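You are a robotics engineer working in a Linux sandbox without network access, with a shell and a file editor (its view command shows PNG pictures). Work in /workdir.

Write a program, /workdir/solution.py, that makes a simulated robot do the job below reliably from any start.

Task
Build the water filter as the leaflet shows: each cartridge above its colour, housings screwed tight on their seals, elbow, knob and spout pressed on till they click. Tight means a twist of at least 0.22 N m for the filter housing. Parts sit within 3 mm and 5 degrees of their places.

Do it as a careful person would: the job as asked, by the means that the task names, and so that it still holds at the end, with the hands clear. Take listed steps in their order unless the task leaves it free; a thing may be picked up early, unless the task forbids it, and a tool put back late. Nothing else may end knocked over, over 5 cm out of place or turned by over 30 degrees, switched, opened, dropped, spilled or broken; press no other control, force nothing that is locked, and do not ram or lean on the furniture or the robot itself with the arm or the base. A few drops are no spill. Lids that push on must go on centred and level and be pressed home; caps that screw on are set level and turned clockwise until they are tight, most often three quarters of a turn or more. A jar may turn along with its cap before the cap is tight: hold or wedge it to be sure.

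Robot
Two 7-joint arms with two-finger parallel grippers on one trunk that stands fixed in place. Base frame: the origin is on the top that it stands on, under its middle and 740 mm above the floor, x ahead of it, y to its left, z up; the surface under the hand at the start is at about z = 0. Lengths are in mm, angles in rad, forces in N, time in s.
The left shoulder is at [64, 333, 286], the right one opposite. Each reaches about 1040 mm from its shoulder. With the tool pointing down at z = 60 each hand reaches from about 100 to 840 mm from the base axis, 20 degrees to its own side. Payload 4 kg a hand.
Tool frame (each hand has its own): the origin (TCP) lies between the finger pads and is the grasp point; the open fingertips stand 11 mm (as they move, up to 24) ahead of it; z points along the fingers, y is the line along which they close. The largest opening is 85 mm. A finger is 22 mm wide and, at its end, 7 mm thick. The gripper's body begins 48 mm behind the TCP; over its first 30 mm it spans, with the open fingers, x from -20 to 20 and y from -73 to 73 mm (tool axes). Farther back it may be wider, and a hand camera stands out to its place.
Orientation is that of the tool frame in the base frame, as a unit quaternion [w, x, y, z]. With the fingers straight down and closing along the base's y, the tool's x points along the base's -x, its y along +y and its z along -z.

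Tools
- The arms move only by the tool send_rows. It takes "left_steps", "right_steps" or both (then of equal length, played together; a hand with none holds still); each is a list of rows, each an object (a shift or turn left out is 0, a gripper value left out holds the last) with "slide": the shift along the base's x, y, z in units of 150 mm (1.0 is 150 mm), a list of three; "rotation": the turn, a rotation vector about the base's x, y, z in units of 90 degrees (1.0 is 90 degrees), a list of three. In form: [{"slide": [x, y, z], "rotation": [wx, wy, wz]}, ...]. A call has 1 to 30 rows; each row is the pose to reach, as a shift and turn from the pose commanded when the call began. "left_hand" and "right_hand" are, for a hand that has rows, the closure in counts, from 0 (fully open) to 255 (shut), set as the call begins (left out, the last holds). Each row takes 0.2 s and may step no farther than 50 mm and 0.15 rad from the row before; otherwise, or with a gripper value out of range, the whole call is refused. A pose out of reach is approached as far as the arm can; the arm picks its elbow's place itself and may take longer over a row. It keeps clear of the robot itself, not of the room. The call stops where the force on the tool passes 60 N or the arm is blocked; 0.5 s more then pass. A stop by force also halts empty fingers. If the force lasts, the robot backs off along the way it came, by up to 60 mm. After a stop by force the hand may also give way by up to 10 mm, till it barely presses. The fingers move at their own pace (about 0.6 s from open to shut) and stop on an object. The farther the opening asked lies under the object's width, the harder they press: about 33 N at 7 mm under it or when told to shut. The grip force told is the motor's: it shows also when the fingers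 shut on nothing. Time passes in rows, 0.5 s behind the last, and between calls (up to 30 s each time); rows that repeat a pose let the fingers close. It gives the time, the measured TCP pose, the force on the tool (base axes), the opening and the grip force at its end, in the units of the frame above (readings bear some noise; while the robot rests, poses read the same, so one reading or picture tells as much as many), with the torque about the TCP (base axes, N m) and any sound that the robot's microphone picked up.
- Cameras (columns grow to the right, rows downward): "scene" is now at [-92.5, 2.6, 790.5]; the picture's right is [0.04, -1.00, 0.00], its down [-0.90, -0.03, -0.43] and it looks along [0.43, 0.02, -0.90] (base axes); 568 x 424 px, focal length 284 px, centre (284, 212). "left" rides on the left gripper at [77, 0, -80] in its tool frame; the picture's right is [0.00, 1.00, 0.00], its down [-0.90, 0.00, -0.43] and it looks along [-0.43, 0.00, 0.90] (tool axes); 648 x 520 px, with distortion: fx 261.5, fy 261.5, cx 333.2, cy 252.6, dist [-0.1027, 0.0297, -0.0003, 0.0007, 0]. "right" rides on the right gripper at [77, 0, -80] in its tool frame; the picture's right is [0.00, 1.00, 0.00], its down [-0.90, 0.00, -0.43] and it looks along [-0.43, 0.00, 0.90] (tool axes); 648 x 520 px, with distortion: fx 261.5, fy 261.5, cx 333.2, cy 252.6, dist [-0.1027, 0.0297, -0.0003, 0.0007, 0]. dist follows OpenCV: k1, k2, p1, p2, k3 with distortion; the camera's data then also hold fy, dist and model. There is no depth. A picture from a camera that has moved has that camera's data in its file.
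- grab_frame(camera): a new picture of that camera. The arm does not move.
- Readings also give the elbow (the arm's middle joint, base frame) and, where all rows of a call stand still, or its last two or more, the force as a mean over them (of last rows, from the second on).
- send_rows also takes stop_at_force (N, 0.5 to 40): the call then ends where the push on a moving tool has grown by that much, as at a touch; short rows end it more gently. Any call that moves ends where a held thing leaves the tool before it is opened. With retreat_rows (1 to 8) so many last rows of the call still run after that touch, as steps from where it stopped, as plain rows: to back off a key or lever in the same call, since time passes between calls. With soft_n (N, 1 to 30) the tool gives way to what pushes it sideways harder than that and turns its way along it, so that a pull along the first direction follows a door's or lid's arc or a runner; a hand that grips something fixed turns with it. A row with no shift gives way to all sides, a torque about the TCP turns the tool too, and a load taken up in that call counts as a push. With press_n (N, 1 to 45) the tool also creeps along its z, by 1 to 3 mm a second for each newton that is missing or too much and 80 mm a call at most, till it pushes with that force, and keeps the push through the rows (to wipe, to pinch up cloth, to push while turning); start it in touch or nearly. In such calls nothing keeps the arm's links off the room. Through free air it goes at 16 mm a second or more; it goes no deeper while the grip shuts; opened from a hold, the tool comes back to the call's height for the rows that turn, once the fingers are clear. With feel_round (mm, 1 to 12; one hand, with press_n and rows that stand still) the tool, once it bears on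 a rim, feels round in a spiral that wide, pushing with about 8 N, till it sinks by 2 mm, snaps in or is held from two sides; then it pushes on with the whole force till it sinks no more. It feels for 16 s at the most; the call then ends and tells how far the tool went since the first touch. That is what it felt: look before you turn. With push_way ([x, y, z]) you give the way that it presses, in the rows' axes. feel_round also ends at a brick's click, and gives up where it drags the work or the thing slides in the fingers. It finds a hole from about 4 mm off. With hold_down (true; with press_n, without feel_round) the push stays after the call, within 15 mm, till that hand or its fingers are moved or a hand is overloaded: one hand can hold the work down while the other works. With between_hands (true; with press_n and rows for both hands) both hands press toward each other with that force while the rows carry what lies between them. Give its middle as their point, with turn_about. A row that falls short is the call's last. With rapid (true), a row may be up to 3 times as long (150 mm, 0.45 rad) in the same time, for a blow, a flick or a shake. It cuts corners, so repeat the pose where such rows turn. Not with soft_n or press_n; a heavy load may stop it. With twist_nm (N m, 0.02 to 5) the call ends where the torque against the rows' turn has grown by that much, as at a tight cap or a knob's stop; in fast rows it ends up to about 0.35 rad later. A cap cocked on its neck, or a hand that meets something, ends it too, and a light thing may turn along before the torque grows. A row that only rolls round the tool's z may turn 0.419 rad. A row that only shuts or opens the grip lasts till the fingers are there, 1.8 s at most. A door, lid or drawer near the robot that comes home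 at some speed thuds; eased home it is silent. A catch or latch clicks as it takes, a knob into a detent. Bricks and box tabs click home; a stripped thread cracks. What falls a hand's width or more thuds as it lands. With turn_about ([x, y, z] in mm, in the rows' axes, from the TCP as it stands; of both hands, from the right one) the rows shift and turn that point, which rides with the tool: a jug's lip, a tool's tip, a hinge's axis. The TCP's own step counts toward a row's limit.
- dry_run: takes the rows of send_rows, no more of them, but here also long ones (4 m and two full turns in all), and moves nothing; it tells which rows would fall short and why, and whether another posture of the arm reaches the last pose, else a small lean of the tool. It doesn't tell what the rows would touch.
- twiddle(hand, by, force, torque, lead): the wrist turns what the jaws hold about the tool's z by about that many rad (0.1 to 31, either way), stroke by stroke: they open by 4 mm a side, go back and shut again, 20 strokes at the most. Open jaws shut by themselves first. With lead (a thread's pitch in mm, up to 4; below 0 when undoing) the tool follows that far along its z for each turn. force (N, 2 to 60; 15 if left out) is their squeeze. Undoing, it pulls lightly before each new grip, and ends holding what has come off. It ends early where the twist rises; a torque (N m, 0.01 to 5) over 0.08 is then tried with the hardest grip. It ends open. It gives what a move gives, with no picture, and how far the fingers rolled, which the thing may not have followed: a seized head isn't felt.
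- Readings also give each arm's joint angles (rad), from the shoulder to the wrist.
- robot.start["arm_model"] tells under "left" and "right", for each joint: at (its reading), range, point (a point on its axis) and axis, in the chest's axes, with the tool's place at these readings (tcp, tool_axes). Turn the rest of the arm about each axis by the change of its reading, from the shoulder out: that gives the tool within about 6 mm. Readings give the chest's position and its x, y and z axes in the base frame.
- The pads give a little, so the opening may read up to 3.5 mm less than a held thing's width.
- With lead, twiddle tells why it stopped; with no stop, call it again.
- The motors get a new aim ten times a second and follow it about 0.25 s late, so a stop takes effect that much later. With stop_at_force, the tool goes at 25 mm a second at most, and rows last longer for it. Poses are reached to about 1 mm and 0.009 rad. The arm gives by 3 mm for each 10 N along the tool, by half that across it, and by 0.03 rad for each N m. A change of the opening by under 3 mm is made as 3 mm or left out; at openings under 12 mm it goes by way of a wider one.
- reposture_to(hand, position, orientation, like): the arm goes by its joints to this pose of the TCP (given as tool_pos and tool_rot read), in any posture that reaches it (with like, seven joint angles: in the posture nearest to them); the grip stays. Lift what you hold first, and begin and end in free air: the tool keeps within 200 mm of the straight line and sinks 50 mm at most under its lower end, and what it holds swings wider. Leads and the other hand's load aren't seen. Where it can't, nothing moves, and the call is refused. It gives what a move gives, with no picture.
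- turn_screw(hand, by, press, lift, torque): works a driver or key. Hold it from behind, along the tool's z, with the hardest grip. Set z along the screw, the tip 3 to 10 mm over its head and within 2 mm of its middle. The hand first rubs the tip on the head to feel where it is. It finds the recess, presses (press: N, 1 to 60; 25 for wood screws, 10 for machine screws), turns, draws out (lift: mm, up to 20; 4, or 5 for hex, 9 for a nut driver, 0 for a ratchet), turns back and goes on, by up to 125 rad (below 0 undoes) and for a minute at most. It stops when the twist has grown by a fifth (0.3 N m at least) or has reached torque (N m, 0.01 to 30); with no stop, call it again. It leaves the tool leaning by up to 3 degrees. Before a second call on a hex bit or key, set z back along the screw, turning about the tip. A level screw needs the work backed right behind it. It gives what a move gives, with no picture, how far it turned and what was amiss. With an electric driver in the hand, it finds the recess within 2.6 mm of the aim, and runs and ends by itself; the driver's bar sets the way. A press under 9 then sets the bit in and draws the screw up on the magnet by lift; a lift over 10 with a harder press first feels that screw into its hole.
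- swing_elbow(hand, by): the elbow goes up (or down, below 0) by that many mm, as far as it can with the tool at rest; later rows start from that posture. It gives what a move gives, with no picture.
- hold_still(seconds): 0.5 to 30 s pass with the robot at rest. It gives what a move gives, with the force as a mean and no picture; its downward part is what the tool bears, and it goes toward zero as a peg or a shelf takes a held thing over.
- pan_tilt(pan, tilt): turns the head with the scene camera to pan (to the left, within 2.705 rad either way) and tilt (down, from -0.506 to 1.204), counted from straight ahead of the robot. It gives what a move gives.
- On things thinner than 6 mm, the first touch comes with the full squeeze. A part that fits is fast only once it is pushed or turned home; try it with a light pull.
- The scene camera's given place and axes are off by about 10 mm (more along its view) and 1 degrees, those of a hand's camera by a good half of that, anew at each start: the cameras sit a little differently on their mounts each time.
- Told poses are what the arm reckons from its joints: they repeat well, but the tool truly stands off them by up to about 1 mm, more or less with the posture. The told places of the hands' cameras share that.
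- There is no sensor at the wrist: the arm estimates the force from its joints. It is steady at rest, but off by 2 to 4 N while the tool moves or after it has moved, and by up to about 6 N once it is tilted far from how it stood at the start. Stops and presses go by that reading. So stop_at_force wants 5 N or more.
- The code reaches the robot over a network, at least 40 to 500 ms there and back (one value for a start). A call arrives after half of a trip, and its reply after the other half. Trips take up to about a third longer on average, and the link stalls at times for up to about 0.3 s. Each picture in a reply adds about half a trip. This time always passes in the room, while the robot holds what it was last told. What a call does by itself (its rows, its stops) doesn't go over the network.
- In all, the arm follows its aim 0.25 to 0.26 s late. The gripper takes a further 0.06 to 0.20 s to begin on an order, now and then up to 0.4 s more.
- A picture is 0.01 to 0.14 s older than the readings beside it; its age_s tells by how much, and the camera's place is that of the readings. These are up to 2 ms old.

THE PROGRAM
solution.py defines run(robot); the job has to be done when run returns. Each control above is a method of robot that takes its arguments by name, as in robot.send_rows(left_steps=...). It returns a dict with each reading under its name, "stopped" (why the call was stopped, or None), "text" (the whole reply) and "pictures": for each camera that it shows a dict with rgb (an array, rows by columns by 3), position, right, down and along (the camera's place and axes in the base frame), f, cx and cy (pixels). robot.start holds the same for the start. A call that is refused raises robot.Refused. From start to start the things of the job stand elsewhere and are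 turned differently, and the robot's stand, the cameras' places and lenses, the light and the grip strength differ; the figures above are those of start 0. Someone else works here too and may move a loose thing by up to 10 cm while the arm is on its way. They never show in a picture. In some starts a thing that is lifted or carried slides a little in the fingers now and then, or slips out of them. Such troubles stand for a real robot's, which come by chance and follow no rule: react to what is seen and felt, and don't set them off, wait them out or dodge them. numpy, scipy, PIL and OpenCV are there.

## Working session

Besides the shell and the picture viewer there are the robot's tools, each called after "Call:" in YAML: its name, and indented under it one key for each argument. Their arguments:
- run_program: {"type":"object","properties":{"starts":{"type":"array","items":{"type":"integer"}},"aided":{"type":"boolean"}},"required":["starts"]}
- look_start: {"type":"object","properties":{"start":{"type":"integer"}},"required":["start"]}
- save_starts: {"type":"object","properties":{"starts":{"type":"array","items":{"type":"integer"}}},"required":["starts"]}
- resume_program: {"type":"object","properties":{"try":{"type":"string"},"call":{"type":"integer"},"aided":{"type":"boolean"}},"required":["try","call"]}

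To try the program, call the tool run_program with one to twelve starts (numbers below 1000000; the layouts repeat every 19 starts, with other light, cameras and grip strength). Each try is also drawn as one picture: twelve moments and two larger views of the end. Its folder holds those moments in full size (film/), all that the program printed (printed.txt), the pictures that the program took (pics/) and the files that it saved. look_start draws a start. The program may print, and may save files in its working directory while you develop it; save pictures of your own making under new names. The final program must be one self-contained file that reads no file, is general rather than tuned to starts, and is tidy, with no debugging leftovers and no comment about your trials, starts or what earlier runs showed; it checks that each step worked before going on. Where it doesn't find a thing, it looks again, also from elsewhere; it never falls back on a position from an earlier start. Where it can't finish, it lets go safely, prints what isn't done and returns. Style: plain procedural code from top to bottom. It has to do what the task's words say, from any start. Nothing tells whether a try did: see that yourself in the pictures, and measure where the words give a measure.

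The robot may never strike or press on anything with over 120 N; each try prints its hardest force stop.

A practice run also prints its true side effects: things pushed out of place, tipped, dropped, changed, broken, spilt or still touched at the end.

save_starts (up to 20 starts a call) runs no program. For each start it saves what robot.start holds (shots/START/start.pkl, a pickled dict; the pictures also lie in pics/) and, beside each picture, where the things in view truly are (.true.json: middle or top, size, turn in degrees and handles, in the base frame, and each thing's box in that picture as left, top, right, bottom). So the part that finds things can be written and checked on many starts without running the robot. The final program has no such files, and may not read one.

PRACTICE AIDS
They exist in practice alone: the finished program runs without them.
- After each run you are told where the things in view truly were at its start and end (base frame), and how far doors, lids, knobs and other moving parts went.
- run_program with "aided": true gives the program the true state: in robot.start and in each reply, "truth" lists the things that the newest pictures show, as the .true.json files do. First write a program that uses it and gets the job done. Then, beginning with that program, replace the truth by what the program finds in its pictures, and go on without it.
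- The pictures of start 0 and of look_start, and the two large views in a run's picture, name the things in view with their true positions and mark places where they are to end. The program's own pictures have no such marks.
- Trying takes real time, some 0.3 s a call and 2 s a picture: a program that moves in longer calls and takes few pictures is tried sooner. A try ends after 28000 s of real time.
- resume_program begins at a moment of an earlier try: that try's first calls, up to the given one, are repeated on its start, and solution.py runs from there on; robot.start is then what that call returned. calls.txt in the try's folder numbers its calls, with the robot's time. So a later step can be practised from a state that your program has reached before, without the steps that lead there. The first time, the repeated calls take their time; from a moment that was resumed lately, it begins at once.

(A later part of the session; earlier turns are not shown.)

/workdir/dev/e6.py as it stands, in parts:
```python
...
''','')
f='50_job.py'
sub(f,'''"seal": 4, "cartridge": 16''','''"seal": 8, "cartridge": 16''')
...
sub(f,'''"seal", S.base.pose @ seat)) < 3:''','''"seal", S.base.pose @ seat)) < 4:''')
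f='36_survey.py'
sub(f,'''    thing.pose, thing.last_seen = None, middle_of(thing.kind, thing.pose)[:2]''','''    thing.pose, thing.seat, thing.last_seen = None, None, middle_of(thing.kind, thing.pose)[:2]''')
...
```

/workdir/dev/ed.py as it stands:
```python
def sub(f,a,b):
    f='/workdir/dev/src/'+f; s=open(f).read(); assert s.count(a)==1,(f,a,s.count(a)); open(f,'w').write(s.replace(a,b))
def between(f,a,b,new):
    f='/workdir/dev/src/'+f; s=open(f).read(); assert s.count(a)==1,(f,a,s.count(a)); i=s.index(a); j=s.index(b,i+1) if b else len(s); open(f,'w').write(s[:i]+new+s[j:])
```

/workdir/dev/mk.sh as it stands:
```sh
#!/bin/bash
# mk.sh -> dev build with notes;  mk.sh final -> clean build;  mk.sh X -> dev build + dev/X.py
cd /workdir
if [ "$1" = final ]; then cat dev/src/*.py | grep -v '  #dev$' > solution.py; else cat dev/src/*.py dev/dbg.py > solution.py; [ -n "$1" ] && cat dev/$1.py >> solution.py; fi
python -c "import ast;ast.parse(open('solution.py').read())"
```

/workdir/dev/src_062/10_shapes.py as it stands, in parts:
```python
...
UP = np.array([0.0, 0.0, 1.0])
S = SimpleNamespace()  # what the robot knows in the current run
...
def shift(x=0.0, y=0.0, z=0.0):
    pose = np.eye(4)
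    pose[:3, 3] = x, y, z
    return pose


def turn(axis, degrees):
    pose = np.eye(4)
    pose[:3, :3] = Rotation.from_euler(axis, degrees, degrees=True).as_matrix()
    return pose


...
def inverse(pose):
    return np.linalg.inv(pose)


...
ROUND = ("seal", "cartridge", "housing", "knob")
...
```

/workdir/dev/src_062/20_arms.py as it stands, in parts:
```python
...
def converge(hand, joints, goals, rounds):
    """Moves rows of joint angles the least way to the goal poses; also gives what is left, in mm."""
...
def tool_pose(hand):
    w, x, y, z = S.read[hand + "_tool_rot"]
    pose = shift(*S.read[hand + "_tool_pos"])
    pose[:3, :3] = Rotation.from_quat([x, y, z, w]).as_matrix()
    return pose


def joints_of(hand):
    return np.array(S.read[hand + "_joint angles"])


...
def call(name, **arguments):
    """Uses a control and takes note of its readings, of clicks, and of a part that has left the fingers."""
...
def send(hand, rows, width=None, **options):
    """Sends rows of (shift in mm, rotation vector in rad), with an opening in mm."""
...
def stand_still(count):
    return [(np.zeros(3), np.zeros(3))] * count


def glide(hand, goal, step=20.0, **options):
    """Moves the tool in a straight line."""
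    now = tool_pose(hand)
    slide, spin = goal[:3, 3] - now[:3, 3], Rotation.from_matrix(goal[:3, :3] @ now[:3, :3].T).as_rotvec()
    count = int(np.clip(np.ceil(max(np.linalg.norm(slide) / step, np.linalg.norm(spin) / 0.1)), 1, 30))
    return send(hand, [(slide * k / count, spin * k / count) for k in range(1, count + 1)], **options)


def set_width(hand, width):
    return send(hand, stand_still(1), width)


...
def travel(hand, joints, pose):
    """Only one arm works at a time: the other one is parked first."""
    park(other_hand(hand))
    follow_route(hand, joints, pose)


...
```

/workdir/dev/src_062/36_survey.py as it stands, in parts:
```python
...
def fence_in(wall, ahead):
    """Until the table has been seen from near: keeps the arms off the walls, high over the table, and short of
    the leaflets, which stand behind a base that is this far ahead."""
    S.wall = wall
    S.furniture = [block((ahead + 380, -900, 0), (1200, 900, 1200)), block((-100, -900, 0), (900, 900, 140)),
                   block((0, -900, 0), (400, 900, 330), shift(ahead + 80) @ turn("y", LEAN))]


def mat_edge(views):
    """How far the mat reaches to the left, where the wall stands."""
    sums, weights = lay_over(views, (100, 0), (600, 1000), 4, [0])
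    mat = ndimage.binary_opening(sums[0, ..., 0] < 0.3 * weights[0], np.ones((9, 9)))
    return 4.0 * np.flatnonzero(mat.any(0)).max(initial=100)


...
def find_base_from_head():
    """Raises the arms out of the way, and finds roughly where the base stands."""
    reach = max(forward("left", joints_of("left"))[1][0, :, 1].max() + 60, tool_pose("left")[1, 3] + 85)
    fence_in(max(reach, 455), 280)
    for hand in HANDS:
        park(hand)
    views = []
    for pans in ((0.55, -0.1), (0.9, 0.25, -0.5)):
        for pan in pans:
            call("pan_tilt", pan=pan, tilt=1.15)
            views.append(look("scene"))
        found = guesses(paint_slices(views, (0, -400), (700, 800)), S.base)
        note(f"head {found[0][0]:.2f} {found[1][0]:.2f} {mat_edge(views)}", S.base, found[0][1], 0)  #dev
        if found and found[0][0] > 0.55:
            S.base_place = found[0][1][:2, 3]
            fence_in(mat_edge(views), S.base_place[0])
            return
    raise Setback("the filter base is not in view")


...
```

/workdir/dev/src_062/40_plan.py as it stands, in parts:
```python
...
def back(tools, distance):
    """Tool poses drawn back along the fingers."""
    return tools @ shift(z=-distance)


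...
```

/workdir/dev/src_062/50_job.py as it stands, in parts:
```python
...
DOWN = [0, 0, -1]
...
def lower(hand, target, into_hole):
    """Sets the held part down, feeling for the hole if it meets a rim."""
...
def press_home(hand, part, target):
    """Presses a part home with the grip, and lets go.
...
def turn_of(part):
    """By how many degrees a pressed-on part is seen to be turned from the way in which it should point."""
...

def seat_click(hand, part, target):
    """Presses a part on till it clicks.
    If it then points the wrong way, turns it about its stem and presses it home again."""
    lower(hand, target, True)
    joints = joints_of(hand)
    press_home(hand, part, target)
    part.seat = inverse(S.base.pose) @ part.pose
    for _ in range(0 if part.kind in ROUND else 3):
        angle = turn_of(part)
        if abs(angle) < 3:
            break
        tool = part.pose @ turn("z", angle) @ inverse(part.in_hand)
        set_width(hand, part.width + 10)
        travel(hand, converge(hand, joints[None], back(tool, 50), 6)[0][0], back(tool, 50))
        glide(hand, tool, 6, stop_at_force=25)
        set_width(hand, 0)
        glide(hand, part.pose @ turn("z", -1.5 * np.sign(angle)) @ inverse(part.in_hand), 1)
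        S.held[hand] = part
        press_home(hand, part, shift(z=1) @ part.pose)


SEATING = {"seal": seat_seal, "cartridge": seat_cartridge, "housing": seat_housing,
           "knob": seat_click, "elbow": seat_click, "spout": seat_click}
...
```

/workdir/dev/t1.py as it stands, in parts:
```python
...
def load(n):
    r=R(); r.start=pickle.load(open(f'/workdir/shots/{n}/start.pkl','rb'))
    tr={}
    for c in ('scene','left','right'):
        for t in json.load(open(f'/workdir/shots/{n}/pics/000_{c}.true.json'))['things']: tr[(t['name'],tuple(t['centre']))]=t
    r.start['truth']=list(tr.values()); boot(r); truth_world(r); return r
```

```bash
cd /workdir; cat dev/resume.py; cat dev/x5.py; cat dev/src/20_arms.py
```

```text
# ---- dev: restore the knowledge of an earlier try
def restore(robot,name,n):
    d='/workdir/runs/'+name; N=pickle.load(open(d+'/notes.pkl','rb')); old=pickle.load(open('/workdir/shots/0/start.pkl','rb'))
    L=pickle.load(open(d+'/log.pkl','rb')); st={}
    for l in L[:n+1]:
        if l['out']: st.update({k:v for k,v in l['out'].items() if k!='pictures'})
    robot.start={**st,**robot.start}; rec=Rec(robot); begin(rec); S.mounts=N['mounts']; S.base_place=N['base_place']; fence_in(N['wall'],S.base_place[0]); S.furniture=S.furniture[:1]
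    for l in [l for l in L if l['name']=='grab_frame'][:16]:
        (c,p),=l['out']['pictures'].items(); make_view(c,{**p,'rgb':cv2.imdecode(p['rgb'],1)})
    S.dev_heights=N['heights']; cell=6.; field=ndimage.distance_transform_edt((np.arange(75)+.5)*cell>N['heights'][...,None],cell)-cell/2
    S.clutter=SimpleNamespace(origin=np.r_[EVERYWHERE[0],cell/2],cell=cell,field=field.astype(np.float32))
    nt=[t for t in N['notes'] if t['n']<=n][-1]
    for t,(k,_,p) in zip(S.things,nt['world']):
        t.pose=p
    for t in S.things[2:]:
        if t.pose is not None:
            s=inverse(S.base.pose)@t.pose
            if abs(s[0,3])<30 and abs(s[1,3])<150 and s[2,3]>30 and s[2,2]>.99: t.seat=s
    for h,(k,nm,ih,w) in nt['held'].items():
        t=[t for t in S.things if t.name==nm and t.pose is None][0]; t.in_hand=t.looks=ih; t.width=w; S.held[h]=t; S.hand=h
def run(robot):
    try: restore(robot,*FROM); body()
    finally:
        pickle.dump(DBG.log,open('log.pkl','wb')); pickle.dump(dict(notes=DBG.notes,mounts=S.mounts,wall=getattr(S,'wall',0),heights=getattr(S,'dev_heights',None),base_place=getattr(S,'base_place',None)),open('notes.pkl','wb'))
FROM=('052_start10',441)
exec(open('/workdir/dev/resume.py').read())
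def body():
    h='left'; S.held[h]=None
    def show(t,r):
        print(t,np.array(r['left_joint angles']),r['left_elbow'],r['left_tool_pos'],round(heading(tool_pose(h)[:3,0])),r['left_grip_width'],r['clock'],r.get('strokes'),r.get('fingers rolled'),r['stopped'],'LEANT' if 'leant' in r['text'] else '')
    def roll_(a):
        n=int(abs(a)/0.4)+1; t=tool_pose(h)
        return send(h,[(np.zeros(3),t[:3,2]*a*k/n) for k in range(1,n+1)])
    show('start',call('hold_still',seconds=.5))
    for by in (0.5,1.0,1.5,2.0,2.0,2.0,2.0,2.0,2.0):
        a=heading(tool_pose(h)[:3,0])
        r=call('twiddle',hand=h,by=by,force=30,torque=.35,lead=3); show(f'tw {by}',r)
        if r['stopped']: break
        b=heading(tool_pose(h)[:3,0]); show('back',roll_(np.radians((b-a+180)%360-180)))
# ---------------------------------------------------------------- the arms

OPEN = 85.0
TRUNK = [rod((0, 0, 0), (0, 0, 90), 50), block((-100, -27, 86), (73, 27, 110)),
         rod((0, 0, 100), (-110, 0, 760), 32), rod((-110, 0, 700), (-110, 0, 900), 100),
         *[rod((60, y, 0), (60, y, 330), 54) for y in (330, -330)]]
BESIDE = {hand: [rod((60, y, 250), (60, y, 1000), 72)] for hand, y in zip(HANDS, (-330, 330))}  # the other arm, parked


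def tip_reach(width):
    """How far the fingertips stand ahead of the tool's origin at an opening."""
    return np.sqrt(57.15 ** 2 - (width / 2 - 4.9) ** 2) - 32


def finger_balls(width):
    """Spheres in the tool's frame that fill both fingers with their links."""
    y, z = width / 2, tip_reach(width)
    one = [(x, y + t, z, 0) for x in (-11, 11) for t in (0, 7)]
    one += [(x, y + 3.5, z - d, 3.5) for x in (-7.5, 0, 7.5) for d in (3.5, 12, 22, 33)]
    one += [(0, y + 8, z - d, 7) for d in (12, 22, 32)]
    one += [(x, y + t, z - d, 9) for x in (-7, 7) for t, d in ((9, 44), (24, 50))]
    one += [(x, (y + 24) * (1 - k) + 60 * k, (z - 50) * (1 - k) - 82 * k, 10) for x in (-6, 6) for k in (0.5, 1)]
    one += [(x, (y + 9) / 2 + 6, (z - 44) / 2 - 38, 9) for x in (-11, 11)]
    one = np.array(one)
    return np.vstack([one, one * [1, -1, 1, 1]])


HAND_BALLS = np.array([(0, y, -64, 17) for y in (-16, 0, 16)] + [(0, y, -86, 21) for y in (-25, 25)]
                      + [(0, 0, z, 41) for z in (-120, -155, -190, -225, -260)]
                      + [(-43, y, z, 17) for y in (-7, 7) for z in (-93, -106)]
                      + [(80, 0, -97, 26), (50, 0, -112, 12)] + [(60, y, -153, 21) for y in (-28, 0, 28)], float)


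def hand_balls(width):
    return np.vstack([finger_balls(width), HAND_BALLS])


def learn_arm(model, chest):
    """An arm's joint axes and its tool's pose in the base frame, at the readings of the robot's model."""
    axes = unit(np.array(model["axis"], float))
    cross = np.array([np.cross(np.eye(3), axis) for axis in axes])
    tool = shift(*(np.array(model["tcp"]) + chest))
    tool[:3, :3] = Rotation.from_matrix(np.array(model["tool_axes"]).T).as_matrix()
    return SimpleNamespace(at=np.array(model["at"]), axes=axes, cross=cross, tool=tool,
                           points=np.array(model["point"]) + chest, limits=np.array(model["range"]))


def forward(hand, joints):
    """Tool poses, joint places and joint axes for rows of joint angles."""
    arm = S.arms[hand]
    change = np.atleast_2d(joints) - arm.at
    pose = np.tile(np.eye(4), (len(change), 1, 1))
    points, axes = [], []
    for i, (k, point) in enumerate(zip(arm.cross, arm.points)):
        points.append(pose[:, :3, :3] @ point + pose[:, :3, 3])
        axes.append(pose[:, :3, :3] @ arm.axes[i])
        a = change[:, i, None, None]
        step = np.eye(3) + np.sin(a) * k + (1 - np.cos(a)) * (k @ k)
        pose[:, :3, :3] = pose[:, :3, :3] @ step
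        pose[:, :3, 3] = points[-1] - pose[:, :3, :3] @ point
    return pose @ arm.tool, np.stack(points, 1), np.stack(axes, 1)


def converge(hand, joints, goals, rounds):
    """Moves rows of joint angles the least way to the goal poses; also gives what is left, in mm."""
    for k in range(rounds + 1):
        tool, points, axes = forward(hand, joints)
        spin = 0.5 * np.cross(tool[:, :3, :3], goals[..., :3, :3], axis=-2).sum(-1)
        error = np.c_[(goals[..., :3, 3] - tool[:, :3, 3]) / 1000, spin]
        if k == rounds:
            return joints, np.linalg.norm(error, axis=1) * 1000
        jac = np.concatenate([np.cross(axes, tool[:, None, :3, 3] - points) / 1000, axes], 2)
        gain = np.linalg.solve(np.swapaxes(jac, 1, 2) @ jac + 1e-5 * np.eye(6), error[..., None])
        joints = joints + np.clip((jac @ gain)[..., 0], -0.3, 0.3)


def zyz_angles(rot):
    """Both sets of z-y-z angles of rotation matrices."""
    first = np.stack([np.arctan2(rot[..., 1, 2], rot[..., 0, 2]), np.arccos(np.clip(rot[..., 2, 2], -1, 1)),
                      np.arctan2(rot[..., 2, 1], -rot[..., 2, 0])], -1)
    second = np.stack([first[..., 0] + np.pi, -first[..., 1], first[..., 2] + np.pi], -1)
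    return first, second


def postures(hand, goals):
    """Joint angles that reach the goal poses with the elbow swung to several places, and their goals' numbers."""
    tool, points, axes = (v[0] for v in forward(hand, np.zeros(7)))
    shoulder = np.r_[points[0, :2], points[1, 2]]
    upper, fore, reach = np.diff([points[1, 2], points[3, 2], points[5, 2], tool[2, 3]])
    swings = np.radians([0, -20, 20, -40, 40, -62, 62, -85, 85])
    index, swing = np.repeat(np.arange(len(goals)), len(swings)), np.tile(swings, len(goals))[:, None]
    span = goals[index, :3, 3] - reach * goals[index, :3, 2] - shoulder
    far = np.linalg.norm(span, axis=1, keepdims=True)
    keep = (far[:, 0] > 235) & (far[:, 0] < upper + fore - 8)
    index, swing, far, along = index[keep], swing[keep], far[keep], unit(span[keep])
    side = unit(np.cross(UP, along))
    out = np.cross(along, side) * np.cos(swing) + side * np.sin(swing)
    cos = (upper ** 2 + far ** 2 - fore ** 2) / (2 * upper * far)
    z3, y3 = cos * along + np.sqrt(1 - cos ** 2) * out, np.cross(out, along)
    z4 = unit(far * along - upper * z3)
    bend = np.arccos((z3 * z4).sum(1, keepdims=True))
    wrist = np.stack([np.cross(y3, z4), y3, z4], 1) @ goals[index, :3, :3] @ tool[:3, :3].T
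    rows = np.vstack([np.c_[a, bend, b] for a in zyz_angles(np.stack([np.cross(y3, z3), y3, z3], 2))
                      for b in zyz_angles(wrist)])
    rows = (rows * np.sign(axes.sum(1)) + np.pi) % (2 * np.pi) - np.pi
    index = np.tile(index, 4)
    keep = joint_room(hand, rows) > -0.05
    if not keep.any():
        return rows[keep], index[keep]
    rows, left = converge(hand, rows[keep], goals[index[keep]], 4)
    return rows[left < 1], index[keep][left < 1]


def joint_room(hand, joints):
    """How far the nearest joint is from its stop, in rad; the elbow needs less of that than the others."""
    limits = S.arms[hand].limits
    return (np.minimum(joints - limits[:, 0], limits[:, 1] - joints) * [1, 1, 1, 2.5, 1, 1, 1]).min(-1)


def arm_balls(points, axes):
    """Centres and radii of spheres that fill the upper arm and the forearm."""
    k = np.array([0.3, 0.5, 0.7, 0.88])[:, None]
    shoulder, elbow, wrist = points[:, 1, None], points[:, 3, None], points[:, 5, None]
    sides = np.array([-1.0, 1.0])[:, None]
    centres = [shoulder + k * (elbow - shoulder), elbow + 28 * sides * axes[:, 3, None],
               elbow + k * (wrist - elbow), wrist + 20 * sides * axes[:, 5, None]]
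    return np.concatenate(centres, 1), np.array([54] * 4 + [52] * 2 + [50, 46, 44, 44] + [42] * 2, float)


def other_hand(hand):
    return HANDS[1 - HANDS.index(hand)]


def tool_pose(hand):
    w, x, y, z = S.read[hand + "_tool_rot"]
    pose = shift(*S.read[hand + "_tool_pos"])
    pose[:3, :3] = Rotation.from_quat([x, y, z, w]).as_matrix()
    return pose


def joints_of(hand):
    return np.array(S.read[hand + "_joint angles"])


def width_of(hand):
    return S.read[hand + "_grip_width"]


# ---------------------------------------------------------------- keeping clear

FAR = 40.0  # gaps wider than this are all the same
BACK, RIGHT, CEILING = -200.0, -700.0, 1150.0  # the arms keep within these bounds


def gap_to_pieces(pieces, pose, centres, radii, gap):
    """Lowers the spheres' gaps to their distances from the pieces."""
    corners = place(pose, np.vstack([piece.points for piece in pieces]))
    reach = (radii + FAR)[:, None]
    near = np.flatnonzero(((centres > corners.min(0) - reach) & (centres < corners.max(0) + reach)).all(1))
    if len(near):
        for piece in pieces:
            gap[near] = np.minimum(gap[near], depth_field(piece, pose, centres[near]) - radii[near])


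def room_gap(centres, radii, skip=None, table=True, fences=True):
    """The least gap, for each row of spheres, to the table, the room and all things but the skipped one."""
    shape = centres.shape[:-1]
    centres, radii = centres.reshape(-1, 3), np.broadcast_to(radii, shape).ravel()
    x, y, z = centres.T
    gap = np.minimum(FAR, np.minimum.reduce([x - BACK, y - RIGHT, S.wall - y, CEILING - z]) - radii)
    if table:
        gap = np.minimum(gap, z - radii)
    if fences and S.furniture:
        gap_to_pieces(S.furniture, np.eye(4), centres, radii, gap)
    if S.clutter is not None:
        cells = ((centres - S.clutter.origin) / S.clutter.cell).T
        near = np.flatnonzero(((cells >= 0) & (cells <= np.array(S.clutter.field.shape)[:, None] - 1)).all(0))
        distance = ndimage.map_coordinates(S.clutter.field, cells[:, near], order=1)
        gap[near] = np.minimum(gap[near], distance - radii[near])
    for thing in S.things:
        if thing is not skip and thing.pose is not None:
            gap_to_pieces(SHAPES[thing.kind], thing.pose, centres, radii, gap)
    return gap.reshape(shape).min(-1)


def trunk_gap(centres, radii, limbs=()):
    """The least gap, for each row of spheres, to the trunk, the arms' feet and these limbs."""
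    shape = centres.shape[:-1]
    centres, radii = centres.reshape(-1, 3), np.broadcast_to(radii, shape).ravel()
    gap = np.full(len(radii), FAR)
    for piece in (*TRUNK, *limbs):
        gap_to_pieces([piece], np.eye(4), centres, radii, gap)
    return gap.reshape(shape).min(-1)


def limbs_of(hand):
    """Rods that cover an arm as it stands now."""
    tool, points, _ = (v[0] for v in forward(hand, joints_of(hand)))
    ends = [*points[[1, 3, 5]], tool[:3, 3]]
    return ([rod(a, b, radius, 6) for a, b, radius in zip(ends, ends[1:], (70, 70, 100))]
            + [rod(point - 70 * UP, point + 70 * UP, 70, 6) for point in ends[:3]])


def limb_gap(hand, joints, others):
    """The least gap of the arm's links, and of the hand to its own upper arm. It is also made small near singular
    postures and near those that the arm would not take."""
    tool, points, axes = forward(hand, joints)
    centres, radii = arm_balls(points, axes)
    grip = place(tool, HAND_BALLS[:, :3])
    own = np.linalg.norm(grip[:, :, None] - centres[:, None, :4], axis=-1) - HAND_BALLS[:, 3, None] - radii[:4]
    jac = np.concatenate([np.cross(axes, tool[:, None, :3, 3] - points) / 400, axes], 2)
    return np.minimum.reduce([room_gap(centres, radii), trunk_gap(centres[:, 1:], radii[1:], others), own.min((1, 2)),
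                              1200 * np.linalg.svd(jac, compute_uv=False)[:, -1],
                              *[100 * np.linalg.norm(joints - barred, axis=1) - 10 for barred in S.barred[hand]]])


def hand_gap(tools, balls, others):
    """The least gap round these spheres, which ride on the tool, at each of its poses."""
    centres = place(tools, balls[:, :3])
    return np.minimum(room_gap(centres, balls[:, 3]), trunk_gap(centres, balls[:, 3], others))


def carried_balls(hand):
    """Spheres in the tool's frame for the hand as it is now, with what it holds."""
    balls, held = hand_balls(width_of(hand)), S.held[hand]
    if held:
        own = balls_of(held.kind)
        balls = np.vstack([balls, np.c_[place(held.in_hand, own[:, :3]), own[:, 3]]])
    return balls


def rank_ways(hand, ways, costs):
    """Of several ways, each a list of tool poses to pass in straight lines, those that the arm can take.

    The best comes first, and each as its total cost, its number and the joint angles at its first pose.
    """
    if not len(ways):
        return []
    ways = np.array(ways)
    rows, index = postures(hand, ways[:, 0])
    now, room, gap, bent = rows, joint_room(hand, rows), np.full(len(rows), FAR), np.abs(rows[:, 5])
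    for leg in range(ways.shape[1]):
        for k in (1 / 3, 2 / 3, 1) if leg and len(rows) else ():
            now, left = converge(hand, now, ways[index, leg - 1] * (1 - k) + ways[index, leg] * k, 2)
            room = np.minimum(room, np.where(left < 2, joint_room(hand, now), -1))
            bent = np.minimum(bent, np.abs(now[:, 5]))
        keep = room > 0.1
        if keep.any():
            gap[keep] = np.minimum(gap[keep], limb_gap(hand, now[keep], BESIDE[hand]))
        rows, now, index, room, gap, bent = (v[keep & (gap > 8)] for v in (rows, now, index, room, gap, bent))
    costs = costs + S.doubt * S.dice.random(len(ways))  # after setbacks, other ways get their chance
    score = (costs[index] + 6 * np.maximum(0.45 - room, 0) + 0.08 * np.maximum(30 - gap, 0)
             + 5 * np.maximum(0.4 - bent, 0) + 1.5 * np.maximum(0.7 - now[:, 3], 0)
             + 0.25 * np.linalg.norm(rows - joints_of(hand), axis=1) + 0.5 * np.abs(rows[:, 1]))
    order = np.argsort(score)
    return [(score[k], index[k], rows[k]) for k in order[np.sort(np.unique(index[order], return_index=True)[1])]]


# ---------------------------------------------------------------- moving

def call(name, **arguments):
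    """Uses a control and takes note of its readings, of clicks, and of a part that has left the fingers."""
    try:
        reply = getattr(S.robot, name)(**arguments)
    except S.robot.Refused as why:
        raise Refusal(f"{name} was refused: {why}") from why
    S.read.update({key: value for key, value in reply.items() if key != "pictures"})
    note_call(name, arguments, reply)  #dev
    heard = str(reply.get("heard"))
    if "snap" in heard or "pop" in heard:  # a part has gone home, or has come out again
        S.clicked = heard.rfind("snap") > heard.rfind("pop")
    for hand, thing in S.held.items():
        if thing and width_of(hand) < thing.width - 4:
            S.held[hand], thing.last_seen = None, tool_pose(hand)[:2, 3]
            raise Setback(f"the {thing.name} slipped out of the fingers")
    return reply


def send(hand, rows, width=None, **options):
    """Sends rows of (shift in mm, rotation vector in rad), with an opening in mm."""
    options[hand + "_steps"] = [{"slide": [float(v) / 150 for v in slide],
                                 "rotation": [float(v) * 2 / np.pi for v in spin]} for slide, spin in rows]
    if width is not None:
        options[hand + "_hand"] = int(np.clip(round((OPEN + 0.2 - width) * 3), 0, 255))
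    return call("send_rows", **options)


def stand_still(count):
    return [(np.zeros(3), np.zeros(3))] * count


def glide(hand, goal, step=20.0, **options):
    """Moves the tool in a straight line."""
    now = tool_pose(hand)
    slide, spin = goal[:3, 3] - now[:3, 3], Rotation.from_matrix(goal[:3, :3] @ now[:3, :3].T).as_rotvec()
    count = int(np.clip(np.ceil(max(np.linalg.norm(slide) / step, np.linalg.norm(spin) / 0.1)), 1, 30))
    return send(hand, [(slide * k / count, spin * k / count) for k in range(1, count + 1)], **options)


def set_width(hand, width):
    return send(hand, stand_still(1), width)


def leg_gap(hand, start, end, balls, others):
    """The gaps along a straight way in joint space."""
    count = int(np.abs(end - start).max() / 0.04) + 2
    rows = np.linspace(start, end, count)
    return np.minimum(limb_gap(hand, rows, others), hand_gap(forward(hand, rows)[0], balls, others))


def find_route(hand, start, end):
    """Joint angles to pass between two postures so that nothing is touched, by growing a tree of paths from each."""
    balls, others, limits = carried_balls(hand), limbs_of(other_hand(hand)), S.arms[hand].limits
    ends = [leg_gap(hand, q, q, balls, others)[0] for q in (start, end)]

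    def advance(a, b):
        gaps = leg_gap(hand, a, b, balls, others)
        rows = np.linspace(a, b, len(gaps))
        need = [gap - 2 + 20 * np.abs(rows - q).max(1) for gap, q in zip(ends, (start, end))]
        blocked = np.flatnonzero(gaps < np.minimum.reduce([*need, np.full(len(gaps), 20.0)]))
        return rows[max(blocked[0] - 3, 0)] if len(blocked) else b

    def free(a, b):
        return advance(a, b) is b

    def shortened(path):
        if len(path) < 2:
            return []
        k = next((k for k in range(len(path) - 1, 1, -1) if free(path[0], path[k])), 1)
        return [path[k]] + shortened(path[k:])

    if free(start, end):
        return [end]
    trees = [[[start]], [[end]]]
    for tree, q in zip(trees, (start, end)):
        pose = forward(hand, q)[0]
        for rise in ((0, 0, 70), (0, -30, 140), (-40, -60, 220)):
            via = converge(hand, q[None], shift(*rise) @ pose, 6)[0][0]
            if joint_room(hand, via) > 0.05 and free(tree[-1][-1], via):
                tree.append(tree[-1] + [via])
    for a, b in sorted(product(*trees), key=lambda pair: len(pair[0]) + len(pair[1]))[1:]:
        if free(a[-1], b[-1]):
            return a[1:] + b[::-1]
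    for attempt in range(400):
        mix = S.dice.random(7)
        via = start * mix + end * (1 - mix) + S.dice.normal(0, 0.2 + attempt / 200, 7)
        via = np.clip(via, limits[:, 0] + 0.1, limits[:, 1] - 0.1)
        for tree in trees[::(-1) ** attempt]:
            goal, nearest = via, min(tree, key=lambda path: np.linalg.norm(path[-1] - via))
            via = advance(nearest[-1], goal)
            tree.append(nearest + [via])
        if via is goal:
            return shortened(trees[0][-1] + trees[1][-1][-2::-1])
    raise Setback(f"no clear way for the {hand} arm")


def hop(hand, joints, pose):
    """A step through joint space, so short that the arm has no cause to stray. Tells whether it took that posture."""
    x, y, z, w = Rotation.from_matrix(pose[:3, :3]).as_quat()
    try:
        reply = call("reposture_to", hand=hand, position=[float(v) for v in pose[:3, 3]],
                     orientation=[float(v) for v in (w, x, y, z)], like=[float(v) for v in joints])
    except Refusal:
        reply = None
    asked, taken = forward(hand, [joints, joints_of(hand)])[1][:, 3]
    if not reply or reply["stopped"] or np.linalg.norm(asked - taken) > 60:
        S.barred[hand].append(joints)
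        note(f"BARRED {joints}")  #dev
        if reply and reply["stopped"]:
            raise Setback(reply["stopped"])
        return False
    return True


def follow_route(hand, joints, pose=None):
    """Takes an arm to a posture by a clear way, and plans anew if it balks."""
    for _ in range(4):
        route = [joints_of(hand), *find_route(hand, joints_of(hand), joints)]
        rows = np.vstack([np.linspace(a, b, int(np.linalg.norm(b - a) / 0.36) + 2)[1:]
                          for a, b in zip(route, route[1:])])
        poses = forward(hand, rows)[0]
        if pose is not None:
            poses[-1] = pose
        if all(hop(hand, row, goal) for row, goal in zip(rows, poses)):
            return
    raise Setback(f"the {hand} arm does not take the posture asked")


def park(hand):
    """Raises an arm upright, out of the other arm's way and out of the head's view."""
    now, limits = joints_of(hand), S.arms[hand].limits
    if forward(hand, now)[1][0, 5, 2] > 930:
        return
    steps = np.linspace(-2.4, 2.4, 9)
    rows = np.array([[now[0] + a, 0.04 * np.sign(now[1]), now[2] + b, 0.6, now[4] + c, bend, now[6]]
                     for a in steps for b in steps[2:-2] for c in steps[2:-2] for bend in (-1.3, 1.3)])
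    rows = np.clip(rows, limits[:, 0] + 0.2, limits[:, 1] - 0.2)
    others, (tools, points, _) = limbs_of(other_hand(hand)), forward(hand, rows)
    gap = np.minimum(limb_gap(hand, rows, others), hand_gap(tools, carried_balls(hand), others))
    x, y, z = tools[:, :3, 3].T
    astray = np.maximum([200 - x, 60 - points[:, 5, 0], 100 - y * (0.5 if hand == "left" else -0.5), 900 - z], 0).sum(0)
    follow_route(hand, rows[np.argmin(np.linalg.norm(rows - now, axis=1) + 0.3 * (FAR - gap) + 0.02 * astray)])


def travel(hand, joints, pose):
    """Only one arm works at a time: the other one is parked first."""
    park(other_hand(hand))
    follow_route(hand, joints, pose)


def go_to_one_of(hand, poses, costs, margin=15):
    """Takes the tool to the best of some poses that is clear, and tells whether there was one."""
    poses = np.array(poses)
    gaps = hand_gap(poses, carried_balls(hand), BESIDE[hand])
    poses, costs = poses[gaps > margin], (costs + 0.03 * (FAR - gaps))[gaps > margin]
    for _, index, joints in rank_ways(hand, poses[:, None], costs):
        travel(hand, joints, poses[index])
        return True
    return False
```

```bash
cd /workdir/dev; cat > x8.py <<'E'
exec(open('/workdir/dev/resume.py').read())
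FROM=('052_start10',1001)
def body():
    h='left'; t0=tool_pose(h); S.clicked=True
    def show(t,r):
        v=S.robot.grab_frame(camera='scene')
        tr={x['name']:x for x in v['truth']}
        print(t,r[h+'_tool_pos'],r[h+'_contact_force'],r[h+'_torque'],r.get('heard'),[(k[:9],tr[k]['centre'],tr[k]['yaw'],tr[k]['tilt']) for k in ('swivel spout','filter base') if k in tr])
    show('start',call('hold_still',seconds=.5))
    for z in range(1,9):
        show(f'up {z}',glide(h,shift(z=1)@tool_pose(h)) if 0 else send(h,[(UP*1.0,np.zeros(3))]))
        if not S.clicked: break
    show('press',send(h,stand_still(8),press_n=16,push_way=DOWN))
    show('open',set_width(h,33))
E
./mk.sh x8
```

```text
(no output)
```

Call:
resume_program:
  try: "052_start10"
  call: 1001
  aided: true

```text
start 10: the program ran to its end; ended at 2322 s after 18 calls; force stops 0; side effects: none; picture: runs/063_start10/film.png
truly, at the start (base frame, mm): housing seal middle [195.0, 295.0, 19.0], turned -90.0 degrees; sediment cartridge middle [113.0, -3.0, 40.0], turned -119.0 degrees; housing seal middle [195.0, 210.0, 19.0], turned -90.0 degrees; carbon cartridge middle [72.0, -132.0, 40.0], turned -10.0 degrees; housing seal middle [195.0, 125.0, 19.0], turned -90.0 degrees; mineral cartridge middle [252.0, 11.0, 40.0], turned -89.0 degrees; filter housing middle [262.0, 431.0, 26.0], turned -93.0 degrees; filter housing middle [405.0, 548.0, 26.0], turned -110.0 degrees; filter housing middle [119.0, 465.0, 26.0], turned 51.0 degrees; inlet elbow middle [217.0, 592.0, 8.0], turned 94.0 degrees; valve knob middle [75.0, 198.0, 12.0], turned -154.0 degrees; swivel spout middle [306.0, -25.0, 9.0], turned -142.0 degrees; filter leaflet middle [496.0, 166.0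, 133.0], turned -91.0 degrees; tap cover middle [350.0, -185.0, 19.0], turned -90.0 degrees; filter base middle [315.0, 210.0, 25.0], turned -90.0 degrees; knurled clamp ring middle [270.0, -190.0, 12.0], turned -90.0 degrees
truly, at the end (base frame, mm): housing seal middle [311.0, 212.0, 36.0], turned -126.0 degrees; housing seal middle [309.0, 298.0, 36.0], turned -89.0 degrees; housing seal middle [312.0, 128.0, 36.0], turned -39.0 degrees; mineral cartridge middle [313.0, 128.0, 74.0], turned -71.0 degrees; filter housing middle [312.0, 128.0, 85.0], turned 104.0 degrees; filter housing middle [309.0, 298.0, 85.0], turned -125.0 degrees; filter housing middle [310.0, 213.0, 85.0], turned -19.0 degrees; inlet elbow middle [299.0, 356.0, 57.0], turned -88.0 degrees; valve knob middle [289.0, 70.0, 50.0], turned 118.0 degrees; swivel spout middle [315.0, 65.0, 101.0], turned -82.0 degrees; filter base middle [310.0, 213.0, 25.0], turned -89.0 degrees; filter leaflet middle [496.0, 166.0, 133.0], turned -91.0 degrees; seal board middle [198.0, 208.0, 12.0], turned -91.0 degrees; tap cover middle [350.0, -185.0, 19.0], turned -90.0 degrees; knurled clamp ring middle [270.0, -190.0, 12.0], turned -90.0 degrees; new tap cartridge middle [193.0, -195.0, 37.0], turned -90.0 degrees
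start [340.8, 49.4, 75.8] [0.9, -0.9, -1.6] [0.06, -0.21, -0.38] None [('swivel sp', [316.0, 66.0, 101.0], -83.0, 0), ('filter ba', [311.0, 213.0, 25.0], -89.0, 0)]
up 1 [340.8, 49.4, 75.8] [1.0, -0.9, -1.6] [0.08, -0.21, -0.38] None [('swivel sp', [316.0, 66.0, 101.0], -83.0, 0), ('filter ba', [311.0, 213.0, 25.0], -89.0, 0)]
up 2 [340.8, 49.4, 75.8] [2.1, -1.6, -4.3] [0.1, -0.21, -0.38] None [('swivel sp', [316.0, 66.0, 101.0], -83.0, 0), ('filter ba', [311.0, 213.0, 25.0], -89.0, 0)]
up 3 [340.8, 49.4, 75.9] [2.3, -1.8, -6.5] [0.05, -0.23, -0.41] None [('swivel sp', [316.0, 66.0, 101.0], -83.0, 0), ('filter ba', [311.0, 213.0, 25.0], -89.0, 0)]
up 4 [340.7, 49.5, 75.9] [2.3, -1.8, -8.6] [0.0, -0.35, -0.36] None [('swivel sp', [316.0, 66.0, 101.0], -83.0, 0), ('filter ba', [311.0, 213.0, 25.0], -89.0, 0)]
up 5 [340.1, 49.3, 76.0] [0.5, -1.4, -10.5] [0.0, -0.34, -0.43] None [('swivel sp', [315.0, 66.0, 101.0], -83.0, 0), ('filter ba', [311.0, 213.0, 25.0], -89.0, 0)]
up 6 [339.2, 49.1, 81.2] [-1.5, -1.8, -1.2] [0.22, -0.28, -0.39] pop [('swivel sp', [315.0, 66.0, 107.0], -83.0, 0), ('filter ba', [310.0, 213.0, 25.0], -89.0, 0)]
press [339.8, 49.2, 75.7] [-2.0, 1.0, 16.9] [0.35, 0.01, -0.13] snap [('swivel sp', [315.0, 65.0, 101.0], -82.0, 0), ('filter ba', [310.0, 213.0, 25.0], -89.0, 0)]
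open [339.8, 49.1, 75.6] [-1.3, -0.4, -1.1] [0.01, -0.07, -0.18] None [('swivel sp', [315.0, 65.0, 101.0], -82.0, 0), ('filter ba', [310.0, 213.0, 25.0], -89.0, 0)]
```

```bash
cd /workdir; awk 'NR>1{d=$2-p; if(d>14)print prev" -> "$0" gap "d} {p=$2;prev=$0}' runs/062_start114/calls.txt | head -30; head -160 runs/062_start114/calls.txt | awk '{k=$4; if(k==p){c++}else{if(p)print f, p, "x"c; p=k;c=1;f=$1" "$2}} END{print f,p,"x"c}' | tr '\n' ';'; ls runs/062_start114/pics | grep png | sort -n | head -30 | tr '\n' ' '
```

```text
136 260.4 s grab_frame -> 137 292.4 s reposture_to gap 32
1 1.8 reposture_to x10;11 19.9 pan_tilt x1;12 20.3 grab_frame x1;13 23.3 pan_tilt x1;14 23.9 grab_frame x1;15 28.4 reposture_to x6;21 37.6 grab_frame x1;22 39.6 reposture_to x3;25 42.9 grab_frame x1;26 45.3 reposture_to x9;35 62.8 grab_frame x1;36 64.8 reposture_to x3;39 68.7 grab_frame x1;40 70.8 reposture_to x9;49 86.1 grab_frame x1;50 89.0 reposture_to x18;68 119.3 grab_frame x1;69 121.2 reposture_to x9;78 140.6 grab_frame x1;79 143.2 reposture_to x13;92 172.3 grab_frame x1;93 174.9 reposture_to x11;104 199.8 grab_frame x1;105 202.4 reposture_to x9;114 224.0 grab_frame x1;115 226.5 reposture_to x18;133 256.3 grab_frame x1;134 258.2 reposture_to x2;136 260.4 grab_frame x1;137 292.4 reposture_to x13;150 315.9 grab_frame x1;151 319.7 send_rows x1;152 321.4 reposture_to x3;155 325.0 grab_frame x1;156 327.3 send_rows x1;157 327.7 grab_frame x1;158 330.0 send_rows x3;000_left.png 000_right.png 000_scene.png 015_scene.png 017_scene.png 026_right.png 031_right.png 044_right.png 049_right.png 062_right.png 086_right.png 098_right.png 115_right.png 129_right.png 141_right.png 162_left.png 166_left.png 182_left.png 187_left.png 190_left.png 195_left.png 197_left.png 200_left.png 204_left.png 213_left.png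 222_left.png 223_left.png 228_left.png 230_left.png 235_left.png 
```

View /workdir/runs/062_start114/film.png

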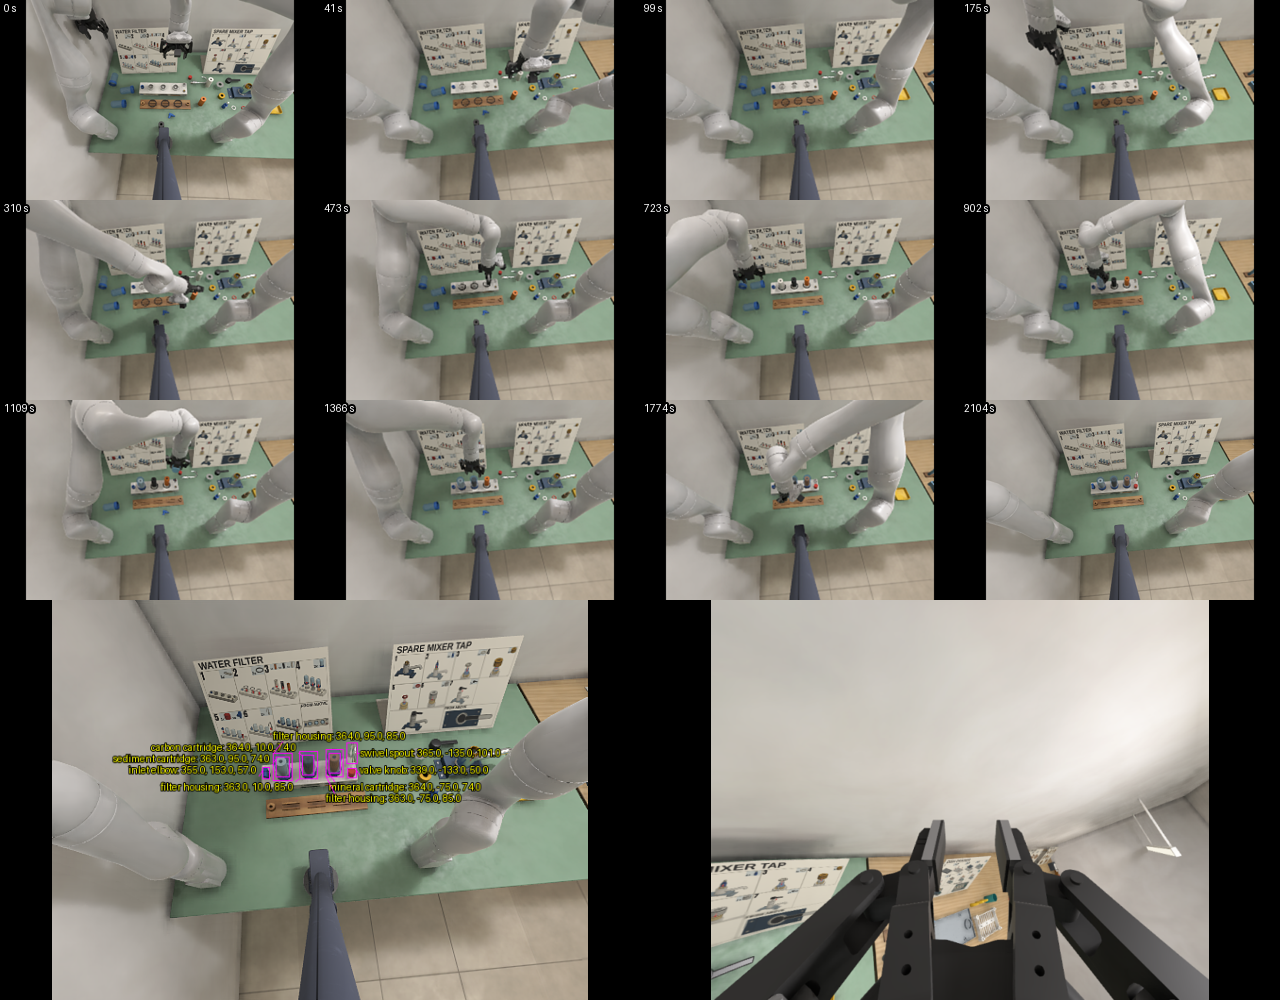

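```bash
cd /workdir; grep -c "no clear way" runs/0[456]*_start*/printed.txt | grep -v ":0"; for f in runs/05[025]_start*/dbg.txt; do grep -m1 " head " $f | awk -v f=$f '{print f,$5,$6,$7,$12}'; grep -m1 -o "wall [0-9.]*" $f; done | paste - - | sed 's/runs.//;s/.dbg.txt//' | column -c 200
```

```text
runs/042_start38/printed.txt:9
runs/042_start5/printed.txt:1
runs/048_start1/printed.txt:1
runs/050_start58/printed.txt:2
runs/050_start61/printed.txt:2
runs/050_start63/printed.txt:1
runs/050_start75/printed.txt:10
runs/062_start114/printed.txt:4bash: column: command not found
```

```bash
cd /workdir; for r in 050_start58 050_start61 050_start63 050_start75; do echo $r; cat runs/$r/printed.txt | uniq -c | head; done; for f in runs/05[025]_start*/dbg.txt; do echo $(echo $f | sed 's/runs.//;s/.dbg.txt//') $(grep -m1 " head " $f | awk '{print $5,$6,$7,$12}') $(grep -m1 -o "wall [0-9.]*" $f); done | paste - - 
```

```text
050_start58
      1 housing: the right arm does not take the posture asked
      1 housing: no clear way for the right arm
      1 housing: the right arm does not take the posture asked
      1 housing: no clear way for the right arm
      1 housing: the right arm does not take the posture asked
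      1 real 2527 cpu 421
050_start61
      1 Could not get a view: the right arm does not take the posture asked
      1 housing: the housing slipped out of the fingers
      1 housing: the housing is not where it was
      6 housing: the housing does not go down into its place
      1 housing: the housing slipped out of the fingers
      1 spout: the spout is not where it was
      1 Could not get a view: no clear way for the left arm
      2 spout: the spout was not found
      1 Could not get a view: no clear way for the left arm
      1 spout: the spout was not found
050_start63
      1 housing: no clear way for the left arm
      1 real 2372 cpu 360
050_start75
      9 housing: no clear way for the left arm
      1 Not done: housing, housing, housing, knob, elbow, spout
      1 Could not draw back: no clear way for the left arm
      1 real 2224 cpu 455
050_start12 0.72 0.66 704.0 377.3,267.3,25.0 wall 706.0	050_start14 0.74 0.68 708.0 369.3,271.3,25.0 wall 706.0
050_start15 0.75 0.63 496.0 383.3,57.3,25.0 wall 506.0	050_start16 0.72 0.69 816.0 387.9,356.7,25.0 wall 806.0
050_start58 0.76 0.63 424.0 265.3,1.3,25.0 wall 454.0	050_start61 0.84 0.73 484.0 365.3,73.3,25.0 wall 506.0
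050_start62 0.80 0.73 480.0 348.8,73.3,25.0 wall 506.0	050_start63 0.85 0.72 532.0 351.3,115.3,25.0 wall 554.0
050_start64 0.81 0.69 472.0 379.3,51.3,25.0 wall 506.0	050_start65 0.71 0.70 496.0 397.9,44.7,25.0 wall 506.0
050_start74 0.88 0.75 660.0 341.3,263.3,25.0 wall 706.0	050_start75 0.75 0.70 464.0 325.3,15.3,25.0 wall 454.0
052_start10 0.81 0.68 620.0 323.3,211.3,25.0 wall 658.0	052_start12 0.75 0.71 704.0 377.3,253.3,25.0 wall 706.0
052_start13 0.76 0.73 576.0 321.3,119.3,25.0 wall 554.0	052_start16 0.72 0.66 816.0 385.9,370.7,25.0 wall 806.0
052_start17 0.82 0.69 696.0 365.3,275.3,25.0 wall 706.0	052_start18 0.82 0.68 460.0 329.3,39.3,25.0 wall 454.0
052_start38 0.80 0.66 424.0 392.7,1.9,25.0 wall 454.0	052_start6 0.79 0.69 520.0 379.3,101.3,25.0 wall 554.0
052_start61 0.84 0.69 484.0 363.3,69.3,25.0 wall 506.0	052_start75 0.75 0.65 464.0 325.3,17.3,25.0 wall 454.0
052_start8 0.82 0.73 476.0 355.3,61.3,25.0 wall 506.0	052_start9 0.74 0.67 488.0 375.3,49.3,25.0 wall 506.0
055_start100 0.72 0.68 500.0 377.3,67.3,25.0 wall 506.0	055_start101 0.75 0.63 552.0 387.3,123.3,25.0 wall 554.0
055_start102 0.86 0.74 492.0 355.3,77.3,25.0 wall 506.0	055_start103 0.78 0.67 492.0 367.3,63.3,25.0 wall 506.0
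055_start104 0.86 0.71 452.0 373.3,43.3,25.0 wall 506.0	055_start105 0.81 0.70 636.0 335.3,217.3,25.0 wall 654.0
055_start106 0.78 0.73 556.0 383.3,119.3,25.0 wall 558.0	055_start107 0.78 0.76 688.0 365.9,246.7,25.0 wall 706.0
055_start108 0.78 0.69 548.0 331.3,115.3,25.0 wall 554.0	055_start109 0.81 0.72 664.0 367.3,245.3,25.0 wall 702.0
055_start110 0.80 0.70 480.0 375.9,62.7,25.0 wall 506.0	055_start111 0.75 0.72 788.0 381.9,348.7,25.0 wall 806.0
```

```bash
cd /workdir/dev; cat > /tmp/e.py <<'E'
from ed import *
sub('36_survey.py',"fence_in(mat_edge(views), S.base_place[0])","fence_in(max(S.wall, mat_edge(views)), S.base_place[0])")
between('50_job.py','def seat_click(','SEATING = {','''def turn_back(hand, part, angle, joints):
    """Takes a pressed-on part as before, eases it out of its catch, turns it back by that angle and presses it home."""
    tool = part.pose @ turn("z", angle) @ inverse(part.in_hand)
    set_width(hand, part.width + 10)
    travel(hand, converge(hand, joints[None], back(tool, 50), 6)[0][0], back(tool, 50))
    glide(hand, tool, 6, stop_at_force=25)
    set_width(hand, 0)
    S.held[hand] = part
    for _ in range(5):
        if S.clicked:
            send(hand, [(2 * UP, np.zeros(3))])
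    glide(hand, part.pose @ turn("z", -angle) @ inverse(part.pose) @ tool_pose(hand), 1)
    press_home(hand, part, shift(z=1) @ part.pose)


def seat_click(hand, part, target):
    """Presses a part on till it clicks, and sets it right if it then points the wrong way."""
    lower(hand, target, True)
    joints = joints_of(hand)
    press_home(hand, part, target)
    part.seat = inverse(S.base.pose) @ part.pose
    angle = 0 if part.kind in ROUND else turn_of(part)
    for _ in range(3):
        if abs(angle) > 2.5:
            turn_back(hand, part, angle, joints)
            angle = turn_of(part)
    if abs(angle) > 4.5:
        print(f"Not done: the {part.name} is on, but turned by {abs(angle):.0f} degrees")


''')
E
PYTHONPATH=. python /tmp/e.py; cat ed.py; sed -n '/^def turn_back/,/^def check_seated/p' src/50_job.py
cat > /tmp/v.py <<'E'
import cv2,glob,pickle,numpy as np
L=pickle.load(open('/workdir/runs/061_start104/log.pkl','rb'))
ims=[]
for n in (9,148,263):
    (c,p),=L[n]['out']['pictures'].items(); im=cv2.imdecode(p['rgb'],1)[...,::-1]
    t=[t for t in L[n]['out']['truth'] if 'knob' in t['name']][0]
    b=t.get('box') or t.get('boxes'); print(t)
    red=(im[...,2].astype(int)-im[...,1]>60)&(im[...,1]<90)&(im[...,2]>110)
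    n_,lab,st,ce=cv2.connectedComponentsWithStats(red.astype(np.uint8)); k=1+np.argmax(st[1:,4]); x,y=ce[k].astype(int)
    x=np.clip(x,60,588);y=np.clip(y,60,460)
    ims.append(cv2.resize(im[y-60:y+60,x-60:x+60],None,fx=3.3,fy=3.3,interpolation=cv2.INTER_CUBIC))
cv2.imwrite('/tmp/a.png',np.hstack(ims))
E
python /tmp/v.py
```

```text
def sub(f,a,b):
    f='/workdir/dev/src/'+f; s=open(f).read(); assert s.count(a)==1,(f,a,s.count(a)); open(f,'w').write(s.replace(a,b))
def between(f,a,b,new):
    f='/workdir/dev/src/'+f; s=open(f).read(); assert s.count(a)==1,(f,a,s.count(a)); i=s.index(a); j=s.index(b,i+1) if b else len(s); open(f,'w').write(s[:i]+new+s[j:])
def turn_back(hand, part, angle, joints):
    """Takes a pressed-on part as before, eases it out of its catch, turns it back by that angle and presses it home."""
    tool = part.pose @ turn("z", angle) @ inverse(part.in_hand)
    set_width(hand, part.width + 10)
    travel(hand, converge(hand, joints[None], back(tool, 50), 6)[0][0], back(tool, 50))
    glide(hand, tool, 6, stop_at_force=25)
    set_width(hand, 0)
    S.held[hand] = part
    for _ in range(5):
        if S.clicked:
            send(hand, [(2 * UP, np.zeros(3))])
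    glide(hand, part.pose @ turn("z", -angle) @ inverse(part.pose) @ tool_pose(hand), 1)
    press_home(hand, part, shift(z=1) @ part.pose)


def seat_click(hand, part, target):
    """Presses a part on till it clicks, and sets it right if it then points the wrong way."""
    lower(hand, target, True)
    joints = joints_of(hand)
    press_home(hand, part, target)
    part.seat = inverse(S.base.pose) @ part.pose
    angle = 0 if part.kind in ROUND else turn_of(part)
    for _ in range(3):
        if abs(angle) > 2.5:
            turn_back(hand, part, angle, joints)
            angle = turn_of(part)
    if abs(angle) > 4.5:
        print(f"Not done: the {part.name} is on, but turned by {abs(angle):.0f} degrees")


SEATING = {"seal": seat_seal, "cartridge": seat_cartridge, "housing": seat_housing,
           "knob": seat_click, "elbow": seat_click, "spout": seat_click}


def check_seated(hand, part):
{'name': 'valve knob', 'centre': [428.0, -154.0, 12.0], 'size': [27.0, 27.0, 23.0], 'yaw': 20.0, 'tilt': 0, 'foot_top_z': [0.0, 23.0]}
{'name': 'valve knob', 'centre': [370.0, -189.0, 12.0], 'size': [27.0, 27.0, 23.0], 'yaw': 75.0, 'tilt': 180, 'foot_top_z': [0.0, 23.0]}
{'name': 'valve knob', 'centre': [340.0, -82.0, 50.0], 'size': [27.0, 27.0, 23.0], 'yaw': 57.0, 'tilt': 0, 'foot_top_z': [38.0, 61.0]}
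```

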